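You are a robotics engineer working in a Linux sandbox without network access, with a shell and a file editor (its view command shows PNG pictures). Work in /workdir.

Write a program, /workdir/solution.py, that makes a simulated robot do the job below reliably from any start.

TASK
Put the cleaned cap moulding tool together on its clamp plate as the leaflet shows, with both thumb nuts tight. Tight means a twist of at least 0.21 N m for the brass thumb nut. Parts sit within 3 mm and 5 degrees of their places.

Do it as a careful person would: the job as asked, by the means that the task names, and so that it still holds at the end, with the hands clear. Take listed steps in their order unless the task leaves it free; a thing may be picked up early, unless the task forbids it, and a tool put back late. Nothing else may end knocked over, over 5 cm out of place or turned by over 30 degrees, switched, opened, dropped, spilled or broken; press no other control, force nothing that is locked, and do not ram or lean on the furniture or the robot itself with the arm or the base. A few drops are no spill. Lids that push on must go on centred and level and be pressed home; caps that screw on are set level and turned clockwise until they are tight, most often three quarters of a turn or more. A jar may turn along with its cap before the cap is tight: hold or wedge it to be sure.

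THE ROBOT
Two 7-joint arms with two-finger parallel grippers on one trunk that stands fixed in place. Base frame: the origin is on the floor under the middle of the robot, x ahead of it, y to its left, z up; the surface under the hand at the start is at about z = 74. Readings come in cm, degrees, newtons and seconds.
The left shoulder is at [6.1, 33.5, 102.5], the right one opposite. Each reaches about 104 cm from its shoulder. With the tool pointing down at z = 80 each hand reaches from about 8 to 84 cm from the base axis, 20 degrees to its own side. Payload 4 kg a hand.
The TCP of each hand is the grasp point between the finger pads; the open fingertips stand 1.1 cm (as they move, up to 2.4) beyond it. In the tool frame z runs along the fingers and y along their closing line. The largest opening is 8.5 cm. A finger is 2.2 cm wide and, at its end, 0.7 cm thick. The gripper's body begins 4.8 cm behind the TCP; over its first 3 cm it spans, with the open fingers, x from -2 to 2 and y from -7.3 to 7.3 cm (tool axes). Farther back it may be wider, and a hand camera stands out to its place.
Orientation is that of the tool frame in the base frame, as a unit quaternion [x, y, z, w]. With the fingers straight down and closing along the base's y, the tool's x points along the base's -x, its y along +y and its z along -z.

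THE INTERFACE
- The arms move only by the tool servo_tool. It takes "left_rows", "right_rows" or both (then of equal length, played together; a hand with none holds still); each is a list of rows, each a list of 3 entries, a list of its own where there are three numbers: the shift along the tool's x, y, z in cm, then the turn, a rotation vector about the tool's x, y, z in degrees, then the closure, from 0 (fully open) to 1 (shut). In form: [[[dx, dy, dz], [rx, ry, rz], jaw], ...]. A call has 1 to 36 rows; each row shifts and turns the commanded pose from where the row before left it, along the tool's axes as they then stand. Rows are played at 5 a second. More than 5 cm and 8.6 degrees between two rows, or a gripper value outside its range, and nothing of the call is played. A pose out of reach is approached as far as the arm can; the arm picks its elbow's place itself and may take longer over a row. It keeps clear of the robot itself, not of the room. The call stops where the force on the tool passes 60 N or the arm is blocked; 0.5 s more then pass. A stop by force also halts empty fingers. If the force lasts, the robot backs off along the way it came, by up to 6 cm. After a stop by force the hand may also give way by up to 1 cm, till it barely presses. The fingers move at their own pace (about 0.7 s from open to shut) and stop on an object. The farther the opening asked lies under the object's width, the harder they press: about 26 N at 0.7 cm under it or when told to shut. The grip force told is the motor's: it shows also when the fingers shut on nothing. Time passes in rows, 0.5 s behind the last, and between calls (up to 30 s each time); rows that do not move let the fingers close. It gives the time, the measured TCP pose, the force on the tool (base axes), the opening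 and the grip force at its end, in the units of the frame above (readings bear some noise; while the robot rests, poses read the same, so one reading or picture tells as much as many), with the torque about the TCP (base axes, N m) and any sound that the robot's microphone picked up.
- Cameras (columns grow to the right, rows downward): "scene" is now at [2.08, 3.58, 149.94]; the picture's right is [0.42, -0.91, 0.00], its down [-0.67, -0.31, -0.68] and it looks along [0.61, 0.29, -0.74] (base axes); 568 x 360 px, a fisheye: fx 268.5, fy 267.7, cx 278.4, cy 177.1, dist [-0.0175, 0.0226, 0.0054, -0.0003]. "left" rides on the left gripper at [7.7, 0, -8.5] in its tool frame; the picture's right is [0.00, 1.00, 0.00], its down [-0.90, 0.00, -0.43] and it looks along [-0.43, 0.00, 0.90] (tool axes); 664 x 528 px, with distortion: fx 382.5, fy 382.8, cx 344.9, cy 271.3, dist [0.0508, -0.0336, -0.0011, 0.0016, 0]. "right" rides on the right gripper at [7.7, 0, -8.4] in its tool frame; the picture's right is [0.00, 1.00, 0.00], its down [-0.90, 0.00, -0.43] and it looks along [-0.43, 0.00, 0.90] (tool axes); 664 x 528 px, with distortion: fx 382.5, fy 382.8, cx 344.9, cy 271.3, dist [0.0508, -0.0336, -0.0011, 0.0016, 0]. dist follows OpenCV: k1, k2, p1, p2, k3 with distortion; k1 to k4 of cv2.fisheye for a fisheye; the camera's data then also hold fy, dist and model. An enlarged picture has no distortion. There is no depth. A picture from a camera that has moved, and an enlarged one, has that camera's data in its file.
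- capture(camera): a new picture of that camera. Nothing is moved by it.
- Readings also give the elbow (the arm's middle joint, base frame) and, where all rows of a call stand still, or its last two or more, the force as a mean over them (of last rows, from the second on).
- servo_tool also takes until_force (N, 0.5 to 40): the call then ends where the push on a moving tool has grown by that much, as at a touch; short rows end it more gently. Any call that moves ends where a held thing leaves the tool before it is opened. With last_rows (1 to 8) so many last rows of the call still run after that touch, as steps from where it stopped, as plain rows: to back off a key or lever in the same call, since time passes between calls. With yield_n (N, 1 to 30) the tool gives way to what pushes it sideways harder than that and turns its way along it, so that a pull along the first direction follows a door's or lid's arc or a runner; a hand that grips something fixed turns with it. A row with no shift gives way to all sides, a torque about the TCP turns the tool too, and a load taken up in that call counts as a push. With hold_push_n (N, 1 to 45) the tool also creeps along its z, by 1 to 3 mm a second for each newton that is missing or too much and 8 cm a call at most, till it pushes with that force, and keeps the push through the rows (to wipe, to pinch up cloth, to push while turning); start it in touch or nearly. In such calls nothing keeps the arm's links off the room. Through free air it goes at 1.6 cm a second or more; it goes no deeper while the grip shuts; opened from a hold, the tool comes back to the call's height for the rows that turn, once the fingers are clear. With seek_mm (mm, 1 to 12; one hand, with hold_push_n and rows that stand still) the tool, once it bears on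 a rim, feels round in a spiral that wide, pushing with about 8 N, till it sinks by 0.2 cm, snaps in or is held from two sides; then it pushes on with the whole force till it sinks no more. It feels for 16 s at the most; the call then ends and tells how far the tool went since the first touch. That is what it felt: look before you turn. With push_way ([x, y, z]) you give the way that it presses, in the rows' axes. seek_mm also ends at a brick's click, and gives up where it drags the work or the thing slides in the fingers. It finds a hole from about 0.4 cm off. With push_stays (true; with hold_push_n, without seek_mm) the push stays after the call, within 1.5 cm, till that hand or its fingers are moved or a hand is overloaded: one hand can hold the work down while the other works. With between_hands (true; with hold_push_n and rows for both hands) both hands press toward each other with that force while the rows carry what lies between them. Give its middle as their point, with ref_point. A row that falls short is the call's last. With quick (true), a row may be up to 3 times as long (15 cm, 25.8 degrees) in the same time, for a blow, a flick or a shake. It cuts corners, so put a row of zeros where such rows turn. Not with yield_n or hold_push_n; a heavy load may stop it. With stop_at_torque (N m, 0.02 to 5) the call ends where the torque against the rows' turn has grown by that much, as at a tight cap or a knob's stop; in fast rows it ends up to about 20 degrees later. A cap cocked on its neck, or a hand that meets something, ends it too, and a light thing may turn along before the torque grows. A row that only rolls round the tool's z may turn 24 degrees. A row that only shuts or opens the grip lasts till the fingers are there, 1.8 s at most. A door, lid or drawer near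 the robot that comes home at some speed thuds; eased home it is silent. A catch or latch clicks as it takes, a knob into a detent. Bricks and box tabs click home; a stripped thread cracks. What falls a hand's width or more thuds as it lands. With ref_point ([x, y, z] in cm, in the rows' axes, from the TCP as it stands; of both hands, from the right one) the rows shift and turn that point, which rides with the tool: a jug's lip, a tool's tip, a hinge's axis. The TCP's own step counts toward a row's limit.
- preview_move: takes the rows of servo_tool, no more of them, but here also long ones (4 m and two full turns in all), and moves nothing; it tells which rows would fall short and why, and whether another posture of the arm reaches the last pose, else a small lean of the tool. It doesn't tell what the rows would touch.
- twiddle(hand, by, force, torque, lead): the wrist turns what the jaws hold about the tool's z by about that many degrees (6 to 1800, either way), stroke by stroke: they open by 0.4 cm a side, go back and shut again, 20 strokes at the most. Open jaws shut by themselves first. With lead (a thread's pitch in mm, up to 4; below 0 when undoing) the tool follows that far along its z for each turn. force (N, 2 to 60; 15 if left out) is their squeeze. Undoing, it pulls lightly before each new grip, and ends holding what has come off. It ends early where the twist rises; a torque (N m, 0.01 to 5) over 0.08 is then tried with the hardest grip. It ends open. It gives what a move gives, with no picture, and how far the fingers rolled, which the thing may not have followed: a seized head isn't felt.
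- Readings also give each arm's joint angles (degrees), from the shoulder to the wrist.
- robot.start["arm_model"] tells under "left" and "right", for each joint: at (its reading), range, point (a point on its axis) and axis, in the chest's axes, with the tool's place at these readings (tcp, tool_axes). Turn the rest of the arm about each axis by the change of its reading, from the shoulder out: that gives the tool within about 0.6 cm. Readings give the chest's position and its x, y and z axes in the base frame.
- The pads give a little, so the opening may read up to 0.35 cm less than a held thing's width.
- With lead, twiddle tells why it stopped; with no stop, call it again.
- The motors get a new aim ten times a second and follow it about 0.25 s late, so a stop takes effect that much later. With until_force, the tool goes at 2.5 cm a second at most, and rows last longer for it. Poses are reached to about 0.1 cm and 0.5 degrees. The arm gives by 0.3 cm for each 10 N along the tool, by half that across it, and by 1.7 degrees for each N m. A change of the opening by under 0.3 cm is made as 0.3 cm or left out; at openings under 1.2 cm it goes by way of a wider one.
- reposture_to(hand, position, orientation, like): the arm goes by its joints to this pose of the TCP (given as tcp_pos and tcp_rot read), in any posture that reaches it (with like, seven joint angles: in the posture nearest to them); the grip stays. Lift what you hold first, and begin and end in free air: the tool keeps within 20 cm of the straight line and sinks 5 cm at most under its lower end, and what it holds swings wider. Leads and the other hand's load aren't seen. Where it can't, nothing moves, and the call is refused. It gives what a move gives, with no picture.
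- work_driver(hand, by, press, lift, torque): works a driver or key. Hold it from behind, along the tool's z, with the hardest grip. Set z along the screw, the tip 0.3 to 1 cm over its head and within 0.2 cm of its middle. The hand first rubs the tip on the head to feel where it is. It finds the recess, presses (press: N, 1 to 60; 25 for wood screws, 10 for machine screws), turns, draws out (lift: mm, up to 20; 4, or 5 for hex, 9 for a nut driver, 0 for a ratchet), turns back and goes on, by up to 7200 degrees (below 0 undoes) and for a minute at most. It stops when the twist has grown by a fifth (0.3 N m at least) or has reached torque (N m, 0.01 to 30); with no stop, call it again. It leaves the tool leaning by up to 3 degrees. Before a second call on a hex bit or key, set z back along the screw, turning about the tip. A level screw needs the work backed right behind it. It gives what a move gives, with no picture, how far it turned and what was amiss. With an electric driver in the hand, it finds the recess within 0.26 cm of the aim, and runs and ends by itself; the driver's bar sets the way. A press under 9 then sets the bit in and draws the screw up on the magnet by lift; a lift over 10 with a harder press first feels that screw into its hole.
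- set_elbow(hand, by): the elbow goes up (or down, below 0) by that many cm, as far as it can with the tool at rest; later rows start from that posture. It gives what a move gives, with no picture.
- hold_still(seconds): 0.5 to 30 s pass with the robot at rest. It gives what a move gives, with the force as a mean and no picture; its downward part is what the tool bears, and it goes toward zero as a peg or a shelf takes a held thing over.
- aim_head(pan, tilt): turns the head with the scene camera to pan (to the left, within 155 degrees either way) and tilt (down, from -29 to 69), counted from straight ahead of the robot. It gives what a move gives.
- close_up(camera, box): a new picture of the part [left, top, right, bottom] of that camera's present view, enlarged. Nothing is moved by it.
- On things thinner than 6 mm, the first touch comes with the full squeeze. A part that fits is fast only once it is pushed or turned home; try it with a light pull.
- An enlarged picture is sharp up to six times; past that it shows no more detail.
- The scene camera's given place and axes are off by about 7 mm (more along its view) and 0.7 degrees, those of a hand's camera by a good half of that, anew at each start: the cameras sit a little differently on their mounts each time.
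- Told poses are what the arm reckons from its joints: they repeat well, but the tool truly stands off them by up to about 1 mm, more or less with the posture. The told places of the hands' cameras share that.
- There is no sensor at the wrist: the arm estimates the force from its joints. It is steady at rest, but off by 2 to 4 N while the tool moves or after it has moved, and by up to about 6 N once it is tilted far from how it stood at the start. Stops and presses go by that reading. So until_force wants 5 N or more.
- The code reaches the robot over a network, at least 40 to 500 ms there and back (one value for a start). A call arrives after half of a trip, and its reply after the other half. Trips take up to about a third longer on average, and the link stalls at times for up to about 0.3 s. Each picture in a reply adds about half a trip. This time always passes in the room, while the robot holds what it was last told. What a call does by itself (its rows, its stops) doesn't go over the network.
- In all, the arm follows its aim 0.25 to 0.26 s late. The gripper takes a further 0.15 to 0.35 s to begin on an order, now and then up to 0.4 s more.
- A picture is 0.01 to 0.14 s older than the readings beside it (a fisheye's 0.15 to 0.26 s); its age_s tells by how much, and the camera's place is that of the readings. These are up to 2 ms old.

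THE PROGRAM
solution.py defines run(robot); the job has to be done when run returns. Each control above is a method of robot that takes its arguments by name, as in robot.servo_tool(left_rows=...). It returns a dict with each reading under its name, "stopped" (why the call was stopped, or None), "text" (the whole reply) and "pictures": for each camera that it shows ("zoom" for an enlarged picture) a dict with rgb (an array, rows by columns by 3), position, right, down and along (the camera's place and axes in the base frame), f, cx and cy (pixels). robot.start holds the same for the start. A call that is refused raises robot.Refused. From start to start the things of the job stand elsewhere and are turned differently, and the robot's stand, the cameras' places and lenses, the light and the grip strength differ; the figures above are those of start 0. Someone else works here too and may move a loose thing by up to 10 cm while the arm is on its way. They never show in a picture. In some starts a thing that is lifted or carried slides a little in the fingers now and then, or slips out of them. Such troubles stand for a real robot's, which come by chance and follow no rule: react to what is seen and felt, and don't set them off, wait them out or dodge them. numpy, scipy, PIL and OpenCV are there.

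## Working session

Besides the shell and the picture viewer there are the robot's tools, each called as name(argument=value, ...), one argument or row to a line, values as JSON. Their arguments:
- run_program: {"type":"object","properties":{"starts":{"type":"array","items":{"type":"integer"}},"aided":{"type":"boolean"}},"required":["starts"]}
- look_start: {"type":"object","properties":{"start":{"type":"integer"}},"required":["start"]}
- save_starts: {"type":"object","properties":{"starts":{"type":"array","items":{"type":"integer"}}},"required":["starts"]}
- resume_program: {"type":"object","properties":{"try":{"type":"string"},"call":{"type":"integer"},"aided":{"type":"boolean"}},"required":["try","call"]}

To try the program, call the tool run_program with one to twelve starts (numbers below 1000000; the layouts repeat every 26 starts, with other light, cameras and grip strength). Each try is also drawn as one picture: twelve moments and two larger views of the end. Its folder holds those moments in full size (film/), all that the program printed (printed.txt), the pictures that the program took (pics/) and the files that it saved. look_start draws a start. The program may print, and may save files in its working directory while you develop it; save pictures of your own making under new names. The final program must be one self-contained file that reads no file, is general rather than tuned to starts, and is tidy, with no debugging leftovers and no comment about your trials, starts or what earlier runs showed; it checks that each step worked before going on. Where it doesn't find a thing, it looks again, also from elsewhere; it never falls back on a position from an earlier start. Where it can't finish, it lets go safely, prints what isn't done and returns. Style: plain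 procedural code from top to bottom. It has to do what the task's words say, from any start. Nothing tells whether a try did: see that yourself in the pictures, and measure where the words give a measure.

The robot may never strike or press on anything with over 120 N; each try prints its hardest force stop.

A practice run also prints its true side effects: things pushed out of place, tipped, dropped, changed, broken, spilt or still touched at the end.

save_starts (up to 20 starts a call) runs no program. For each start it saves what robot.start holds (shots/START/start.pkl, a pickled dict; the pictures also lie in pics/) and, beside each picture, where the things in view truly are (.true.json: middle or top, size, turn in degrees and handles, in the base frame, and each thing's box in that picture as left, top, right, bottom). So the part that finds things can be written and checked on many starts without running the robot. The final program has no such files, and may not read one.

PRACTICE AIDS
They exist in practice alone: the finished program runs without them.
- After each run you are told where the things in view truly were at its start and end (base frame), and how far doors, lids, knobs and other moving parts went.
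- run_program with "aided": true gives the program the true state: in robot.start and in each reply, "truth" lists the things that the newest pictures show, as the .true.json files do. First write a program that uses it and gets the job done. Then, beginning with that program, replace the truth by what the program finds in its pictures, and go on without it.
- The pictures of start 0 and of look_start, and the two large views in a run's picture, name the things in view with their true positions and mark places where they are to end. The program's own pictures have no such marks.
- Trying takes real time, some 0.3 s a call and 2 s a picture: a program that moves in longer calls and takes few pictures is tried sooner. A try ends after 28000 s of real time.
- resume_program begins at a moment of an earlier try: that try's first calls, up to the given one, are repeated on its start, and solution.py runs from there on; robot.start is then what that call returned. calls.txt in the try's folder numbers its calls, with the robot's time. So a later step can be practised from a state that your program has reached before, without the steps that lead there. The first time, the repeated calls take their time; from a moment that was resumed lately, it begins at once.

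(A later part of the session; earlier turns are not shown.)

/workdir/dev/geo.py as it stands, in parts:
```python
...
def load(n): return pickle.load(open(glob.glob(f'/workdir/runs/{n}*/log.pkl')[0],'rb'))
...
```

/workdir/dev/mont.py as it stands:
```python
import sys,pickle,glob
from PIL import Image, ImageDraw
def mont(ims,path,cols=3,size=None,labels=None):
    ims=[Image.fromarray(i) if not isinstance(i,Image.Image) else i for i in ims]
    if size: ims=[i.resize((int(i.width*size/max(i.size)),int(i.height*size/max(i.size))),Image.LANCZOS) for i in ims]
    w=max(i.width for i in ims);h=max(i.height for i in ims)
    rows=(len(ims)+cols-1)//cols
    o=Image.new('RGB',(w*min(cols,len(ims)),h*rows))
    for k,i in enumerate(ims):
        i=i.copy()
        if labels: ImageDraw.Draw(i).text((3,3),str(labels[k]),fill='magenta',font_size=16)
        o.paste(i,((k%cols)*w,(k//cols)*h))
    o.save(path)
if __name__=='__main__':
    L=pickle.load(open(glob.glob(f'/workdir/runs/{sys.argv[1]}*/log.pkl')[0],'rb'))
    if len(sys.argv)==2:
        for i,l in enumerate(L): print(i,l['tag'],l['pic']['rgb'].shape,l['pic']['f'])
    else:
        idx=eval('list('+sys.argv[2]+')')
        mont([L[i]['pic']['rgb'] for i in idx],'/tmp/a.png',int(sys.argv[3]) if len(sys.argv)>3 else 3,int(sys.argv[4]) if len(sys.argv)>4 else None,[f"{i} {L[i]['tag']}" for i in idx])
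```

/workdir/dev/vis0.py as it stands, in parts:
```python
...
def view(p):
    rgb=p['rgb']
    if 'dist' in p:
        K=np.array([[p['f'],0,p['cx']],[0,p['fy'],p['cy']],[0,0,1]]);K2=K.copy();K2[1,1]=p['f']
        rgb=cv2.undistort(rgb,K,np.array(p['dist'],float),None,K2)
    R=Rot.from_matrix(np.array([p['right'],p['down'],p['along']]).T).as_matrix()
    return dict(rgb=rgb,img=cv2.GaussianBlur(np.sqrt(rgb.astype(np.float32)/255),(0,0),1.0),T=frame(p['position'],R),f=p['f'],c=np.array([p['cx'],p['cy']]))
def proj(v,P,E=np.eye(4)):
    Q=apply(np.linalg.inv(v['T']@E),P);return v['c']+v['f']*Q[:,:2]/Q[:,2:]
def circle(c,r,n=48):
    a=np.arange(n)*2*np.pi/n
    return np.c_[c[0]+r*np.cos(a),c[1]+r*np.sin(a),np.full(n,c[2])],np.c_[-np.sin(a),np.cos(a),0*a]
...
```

```bash
cd /workdir/dev; python3 - <<'EOF'
import pickle,numpy as np
from mont import mont
ims=[];lab=[]
for s,i in((1,1),(1,6),(2,6),(3,1),(3,6),(4,1),(5,7),(6,6),(12,6)):
    L=pickle.load(open(f'../runs/008_start{s}/log.pkl','rb'));ims.append(L[i]['pic']['rgb'][:420]);lab.append(f'{s}/{i}')
mont(ims,'/tmp/a.png',3,None,lab)
for s in(1,2,3,4,5,6,12,15):
    L=pickle.load(open(f'../runs/008_start{s}/log.pkl','rb'));D={}
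    for l in L:
        for t in l['reply']['truth']:
            if 'centre' in t: D[t['name'],tuple(t['centre'])]=t
    print(s,len([k for k in D if 'shirt' not in k[0]]),[(k,t.get('tilt')) for k,t in D.items() if t.get('tilt') and 'shirt' not in k[0]],[k[1] for k in D if 'sprue' in k[0]])
print(set(k[0] for k in D));print([t['size'] for k,t in D.items() if k[0] in('brass thumb nut','locating ring','sprue bush','blue t-shirt')])
EOF
```

```text
1 23 [(('cavity insert', (44.4, -37.1, 75.0)), 180)] [(57.7, -0.8, 76.8)]
2 22 [] [(71.4, -2.9, 76.8)]
3 23 [(('stripper ring', (78.3, -24.6, 75.2)), 47), (('brass thumb nut', (45.8, -33.9, 75.3)), 50)] [(60.6, -11.6, 76.8)]
4 21 [] [(79.4, 1.8, 76.8)]
5 19 [] [(63.5, -22.8, 76.8)]
6 22 [(('stripper ring', (67.9, -34.6, 75.2)), 49), (('cavity insert', (79.2, -30.2, 75.1)), 3)] [(75.5, -10.0, 76.8)]
12 23 [(('stripper ring', (78.3, -26.0, 75.2)), 49)] [(74.9, -11.5, 76.8)]
15 21 [(('cavity insert', (42.7, -34.8, 75.0)), 180)] [(70.9, -8.2, 76.8)]
{'ejector plate', 'retainer plate', 'stripper ring', 'locating ring', 'core insert', 'blue t-shirt', 'sprue bush', 'core plate', 'cavity plate', 'return spring', 'ejector pin', 'brass thumb nut', 'clamp plate', 'riser block', 'cavity insert'}Traceback (most recent call last):
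  File "<stdin>", line 13, in <module>
KeyError: 'size'
```

View /tmp/a.png

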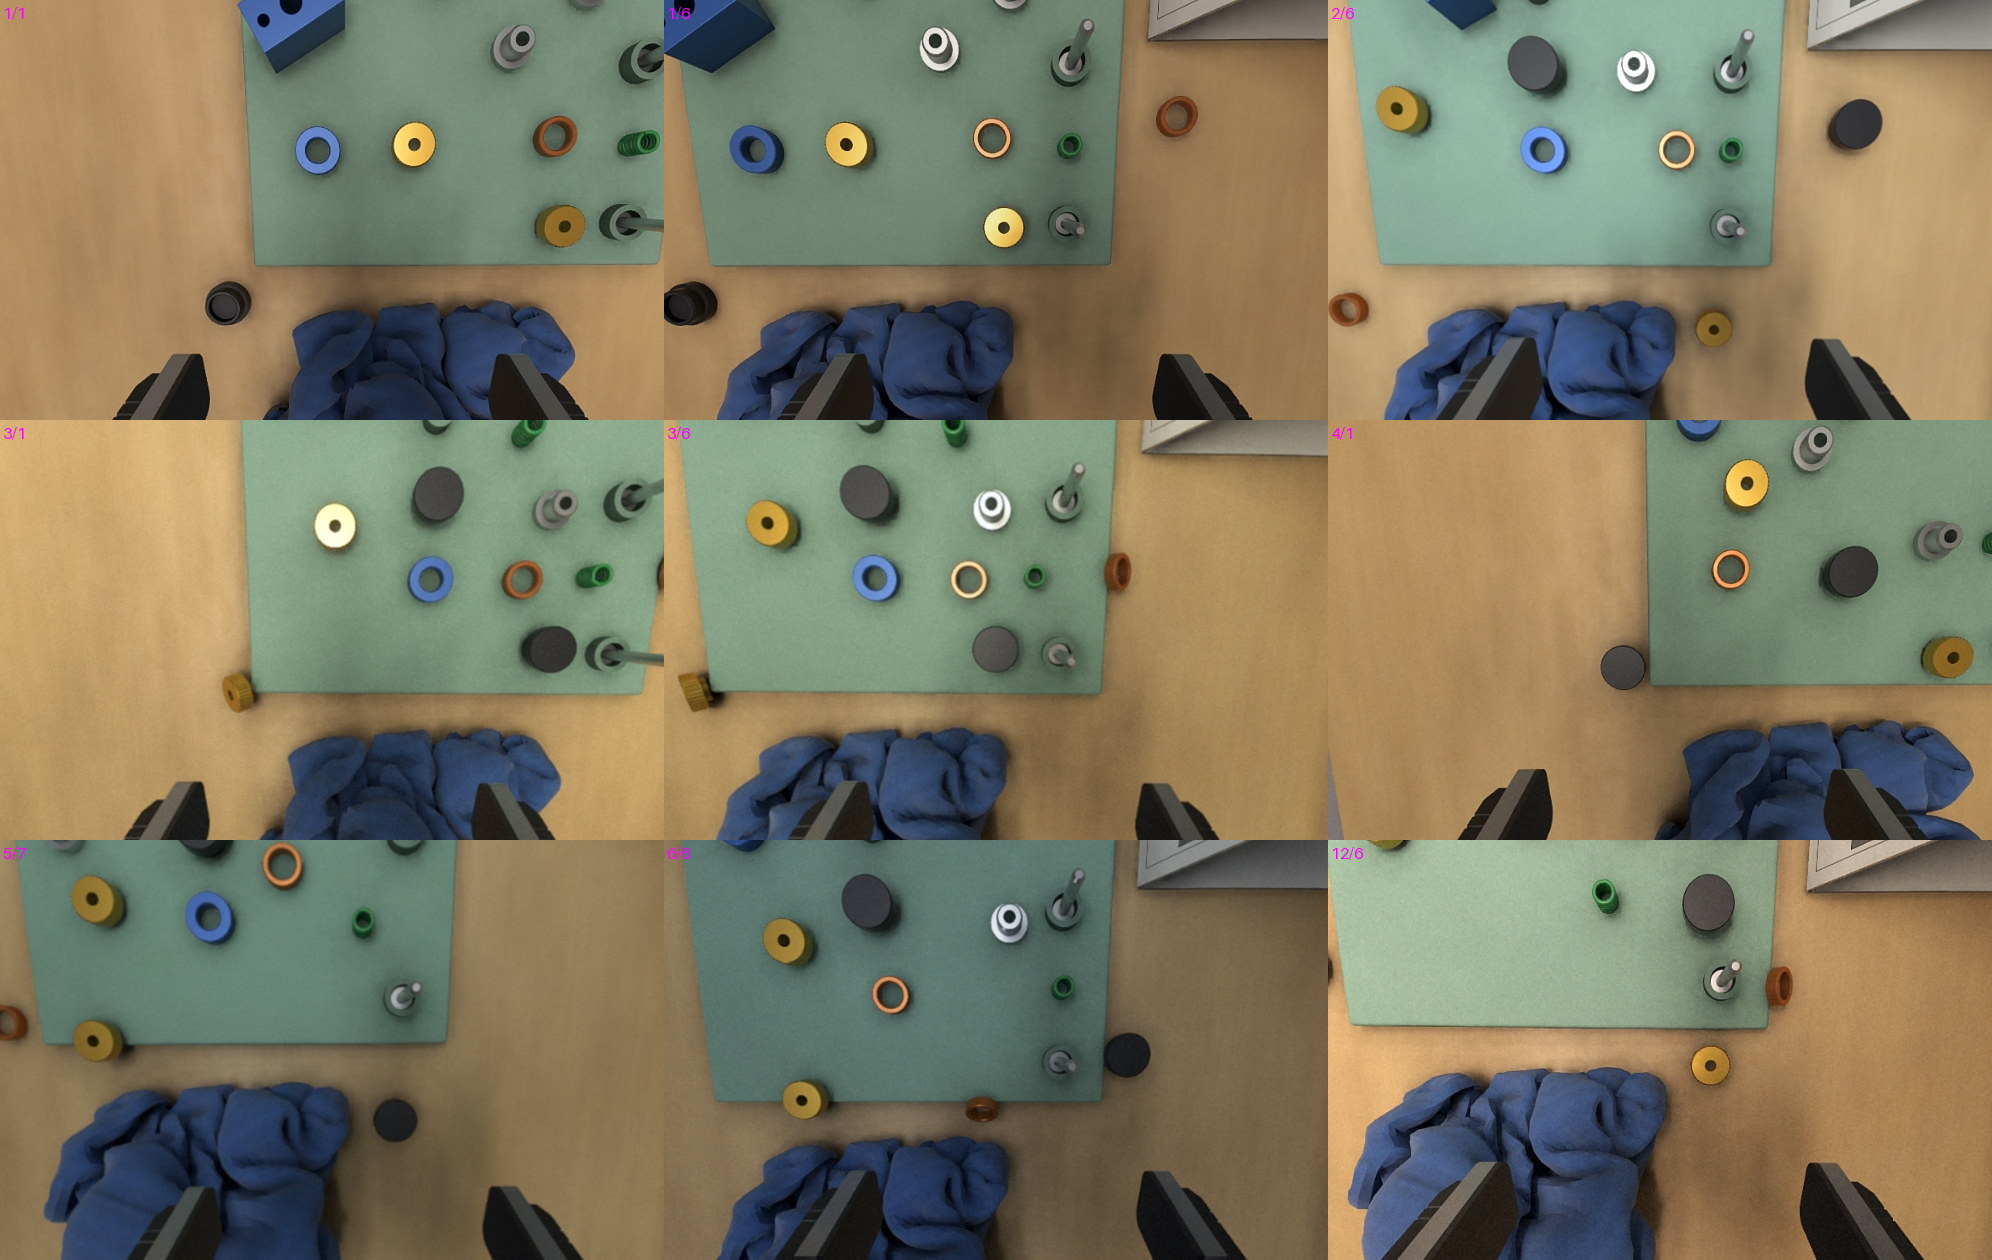

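```bash
cd /workdir/dev
cat > data.py <<'EOF'
import pickle,glob
STARTS=[0,1,2,3,4,5,6,12,15]
def survey(s):
    L=pickle.load(open(glob.glob(f'/workdir/runs/00[78]_start{s}/log.pkl')[0],'rb'));D=[]
    for l in L:
        for t in l['reply']['truth']:
            if 'shirt' not in t['name'] and not any(d['name']==t['name'] and max(abs(a-b) for a,b in zip(d['centre'],t['centre']))<.3 for d in D): D.append(t)
    return L,D
EOF
cat > col.py <<'EOF'
from vis0 import *
from data import *
np.set_printoptions(suppress=True,precision=2,linewidth=170)
S={}
def uvl(c):
    l=np.log(c+6.);return np.stack([l[...,0]-l[...,1],l[...,2]-l[...,1],l[...,1]],-1)
rad={'stripper ring':1.14,'locating ring':1.2,'core insert':.68,'sprue bush':.45,'return spring':.65,'ejector pin':.1,'brass thumb nut':.9,'cavity insert':.8,'riser block':1.1}
for s in STARTS:
    L,D=survey(s)
    if s==0: print([(t['name'],t['size'],t['centre']) for t in D if t['name'] in('clamp plate','brass thumb nut','locating ring','sprue bush')])
    for h in('right','left'):
        V=[view(l['pic']) for l in L if l['hand']==h]
        A=np.concatenate([uvl(v['rgb'][:300:4,::4].astype(float)).reshape(-1,3) for v in V])
        m=np.median(A[(A[:,0]<-.05)&(A[:,1]<.03)&(A[:,2]>4)],0);w=np.median(A[(A[:,0]>.05)&(A[:,1]<-.2)],0)
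        print(s,h,'mat',m,'wood-mat',w-m)
        for t in D:
            if t.get('tilt') or 'size' not in t: continue
            c=np.array([*t['centre'][:2],t['foot_top_z'][1] if t['name']!='clamp plate' else 76.4]);P=circle(c,rad.get(t['name'],1.8),16)[0]
            for v in V:
                u=proj(v,P)
                if (u>5).all() and (u[:,0]<660).all() and (u[:,1]<320).all():
                    # search small shift for calibration error
                    col=[uvl(v['rgb'][np.clip(u[:,1]+dy,0,527).astype(int),np.clip(u[:,0]+dx,0,663).astype(int)].astype(float))-m for dx in range(-8,9,2) for dy in range(-8,9,2)]
                    k=np.argmax([np.percentile(np.hypot(c[:,0],c[:,1]),20) for c in col])
                    S.setdefault(t['name'],[]).append(np.median(col[k],0))
for k,v in S.items():
    v=np.array(v);print(f'{k:16s}',len(v),*[np.percentile(v[:,i],[2,16,50,84,98]) for i in range(3)])
EOF
OMP_NUM_THREADS=1 python3 col.py
```

```text
[('sprue bush', [1.6, 1.6, 3.3], [74.9, 9.4, 76.8]), ('locating ring', [3.2, 3.2, 1.1], [60.4, -25.3, 75.7]), ('brass thumb nut', [2.9, 2.9, 1.5], [50.2, -16.6, 75.9]), ('brass thumb nut', [2.9, 2.9, 1.5], [44.6, -31.3, 74.8]), ('clamp plate', [24.0, 7.6, 10.7], [64.2, 3.0, 80.6])]
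0 right mat [-0.14 -0.16  5.17] wood-mat [ 0.35 -0.19  0.05]
0 left mat [-0.16 -0.16  5.18] wood-mat [ 0.34 -0.18  0.1 ]
1 right mat [-0.17 -0.15  4.93] wood-mat [ 0.38 -0.2   0.05]
1 left mat [-0.19 -0.14  4.88] wood-mat [ 0.37 -0.2   0.04]
2 right mat [-0.21 -0.1   5.11] wood-mat [ 0.38 -0.2  -0.01]
2 left mat [-0.13 -0.13  5.04] wood-mat [ 0.36 -0.2   0.01]
3 right mat [-0.19 -0.19  5.07] wood-mat [ 0.37 -0.2   0.07]
3 left mat [-0.17 -0.16  5.03] wood-mat [ 0.36 -0.19  0.04]
4 right mat [-0.17 -0.19  4.96] wood-mat [ 0.38 -0.2   0.03]
4 left mat [-0.18 -0.19  4.84] wood-mat [ 0.37 -0.19  0.14]
5 right mat [-0.25 -0.12  4.82] wood-mat [ 0.39 -0.2   0.07]
5 left mat [-0.23 -0.12  4.85] wood-mat [ 0.38 -0.2   0.1 ]
6 right mat [-0.25 -0.08  4.77] wood-mat [ 0.4  -0.2   0.08]
6 left mat [-0.27 -0.06  4.73] wood-mat [ 0.38 -0.2   0.11]
12 right mat [-0.13 -0.18  4.98] wood-mat [ 0.37 -0.2   0.09]
12 left mat [-0.19 -0.15  4.97] wood-mat [ 0.36 -0.2   0.03]
15 right mat [-0.19 -0.14  4.94] wood-mat [ 0.38 -0.2   0.05]
15 left mat [-0.2  -0.13  4.95] wood-mat [ 0.36 -0.2   0.06]
retainer plate   37 [0.93 0.99 1.08 1.13 1.17] [-0.01 -0.    0.02  0.04  0.05] [-0.81 -0.73 -0.66 -0.4  -0.19]
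ejector pin      25 [0.04 0.2  0.21 0.24 0.26] [-0.03  0.01  0.07  0.11  0.13] [-0.77 -0.48 -0.33  0.07  0.25]
core insert      71 [0.13 0.17 0.19 0.21 0.22] [0.06 0.1  0.11 0.14 0.18] [-0.37 -0.16  0.11  0.45  0.6 ]
stripper ring    26 [0.29 0.41 0.66 0.72 0.76] [-0.59 -0.51 -0.39 -0.23 -0.09] [-1.02 -0.82 -0.54 -0.11  0.16]
cavity insert    42 [0.2  0.2  0.21 0.23 0.27] [0.07 0.13 0.14 0.15 0.16] [-1.25 -1.06 -0.79 -0.62 -0.45]
riser block      55 [-0.23 -0.19 -0.16 -0.11 -0.09] [0.52 0.56 0.61 0.64 0.67] [-0.48 -0.4  -0.25 -0.09  0.06]
return spring    54 [-0.61 -0.57 -0.49 -0.4  -0.01] [-0.45 -0.41 -0.37 -0.31 -0.01] [-0.86 -0.6  -0.43 -0.2   0.04]
sprue bush       29 [0.15 0.18 0.2  0.2  0.22] [0.1  0.11 0.12 0.13 0.17] [-0.2  -0.1   0.16  0.53  0.61]
locating ring    22 [-0.18 -0.16 -0.13 -0.1  -0.09] [0.51 0.53 0.57 0.62 0.63] [-0.51 -0.46 -0.24 -0.03  0.03]
brass thumb nut  42 [0.18 0.35 0.43 0.46 0.49] [-0.82 -0.75 -0.7  -0.44 -0.07] [-0.49 -0.22  0.1   0.37  0.61]
clamp plate      46 [0.16 0.19 0.19 0.21 0.21] [0.1  0.11 0.12 0.13 0.14] [-0.04  0.02  0.2   0.48  0.51]
ejector plate    22 [0.19 0.19 0.2  0.21 0.22] [0.13 0.14 0.15 0.16 0.16] [-0.91 -0.87 -0.74 -0.55 -0.49]
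core plate       22 [0.17 0.18 0.19 0.21 0.21] [0.1  0.11 0.12 0.12 0.15] [0.25 0.29 0.35 0.52 0.56]
cavity plate     18 [0.34 0.35 0.36 0.38 0.39] [-0.49 -0.47 -0.46 -0.41 -0.41] [-0.08 -0.02  0.05  0.16  0.19]
green kit board  28 [0.17 0.19 0.2  0.2  0.21] [0.11 0.11 0.12 0.12 0.14] [0.04 0.08 0.27 0.46 0.5 ]
```

```bash
cd /workdir/dev; cat > leaf.py <<'EOF'
from vis0 import *
from data import *
import json
from PIL import Image
np.set_printoptions(suppress=True,precision=2,linewidth=170)
for s in STARTS:
    L,D=survey(s);print(s,[(t['name'],t['size'],t['centre'],t['yaw']) for t in D if t['name'] in('green kit board','clamp plate')],set(t['name'] for t in D if 'size' not in t))
p=json.load(open('../runs/003_start0/pics/004_zoom.json'));print({k:p[k] for k in p if k!='rgb'})
A=lambda k:np.array(p[k],float)
k=1980/1932*Image.open('../runs/003_start0/pics/004_zoom.png').width/660
def ray(u,v): return A('along')+(u*k-p['cx'])/p['f']*A('right')+(v*k-p['cy'])/p['f']*A('down')
o=A('position')
B=[o+ray(*u)*(74-o[2])/ray(*u)[2] for u in((197,567),(616,567))];print(B)
for u,b in zip(((186,260),(628,261)),B):
    r=ray(*u);print(o+r*(b[1]-o[1])/r[1])
rl,rr=ray(186,260),ray(628,261);W=B[0][1]-B[1][1];z=np.linspace(85,110,26)
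for zz in z:
    a,b=o+rl*(zz-o[2])/rl[2],o+rr*(zz-o[2])/rr[2]
    if abs(a[1]-b[1]-W)<.6: print(a,b)
EOF
python3 leaf.py
```

```text
0 [('clamp plate', [24.0, 7.6, 10.7], [64.2, 3.0, 80.6], -90.0)] set()
1 [('clamp plate', [24.0, 7.6, 10.7], [64.2, 3.0, 80.6], -90.0), ('green kit board', [74.0, 31.0, 2.4], [62.2, 3.0, 75.2], -90.0)] set()
2 [('clamp plate', [24.0, 7.6, 10.7], [64.2, 3.0, 80.6], -90.0), ('green kit board', [74.0, 31.0, 2.4], [62.2, 3.0, 75.2], -90.0)] set()
3 [('clamp plate', [24.0, 7.6, 10.7], [64.2, 3.0, 80.6], -90.0), ('green kit board', [74.0, 31.0, 2.4], [62.2, 3.0, 75.2], -90.0)] set()
4 [('clamp plate', [24.0, 7.6, 10.7], [69.2, 3.0, 80.6], -90.0)] set()
5 [] set()
6 [('clamp plate', [24.0, 7.6, 10.7], [64.2, 3.0, 80.6], -90.0), ('green kit board', [74.0, 31.0, 2.4], [62.2, 3.0, 75.2], -90.0)] set()
12 [('clamp plate', [24.0, 7.6, 10.7], [64.2, 8.0, 80.6], -90.0), ('green kit board', [74.0, 31.0, 2.4], [62.2, 8.0, 75.2], -90.0)] set()
15 [('clamp plate', [24.0, 7.6, 10.7], [64.2, 3.0, 80.6], -90.0)] set()
{'position': [3.52, 0.0, 151.06], 'right': [0.0005, -1.0, 0.0], 'down': [-0.6442, -0.0003, -0.7649], 'along': [0.7649, 0.0004, -0.6442], 'f': 942.5, 'cx': 377.0, 'cy': 427.3, 'age_s': 0.211}
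[array([81.87, 23.67, 74.  ]), array([ 81.89, -19.29,  74.  ])]
[ 97.63  23.67 100.51]
[ 96.24 -19.29 101.16]
[ 96.71  23.44 101.  ] [ 96.53 -19.35 101.  ]
```

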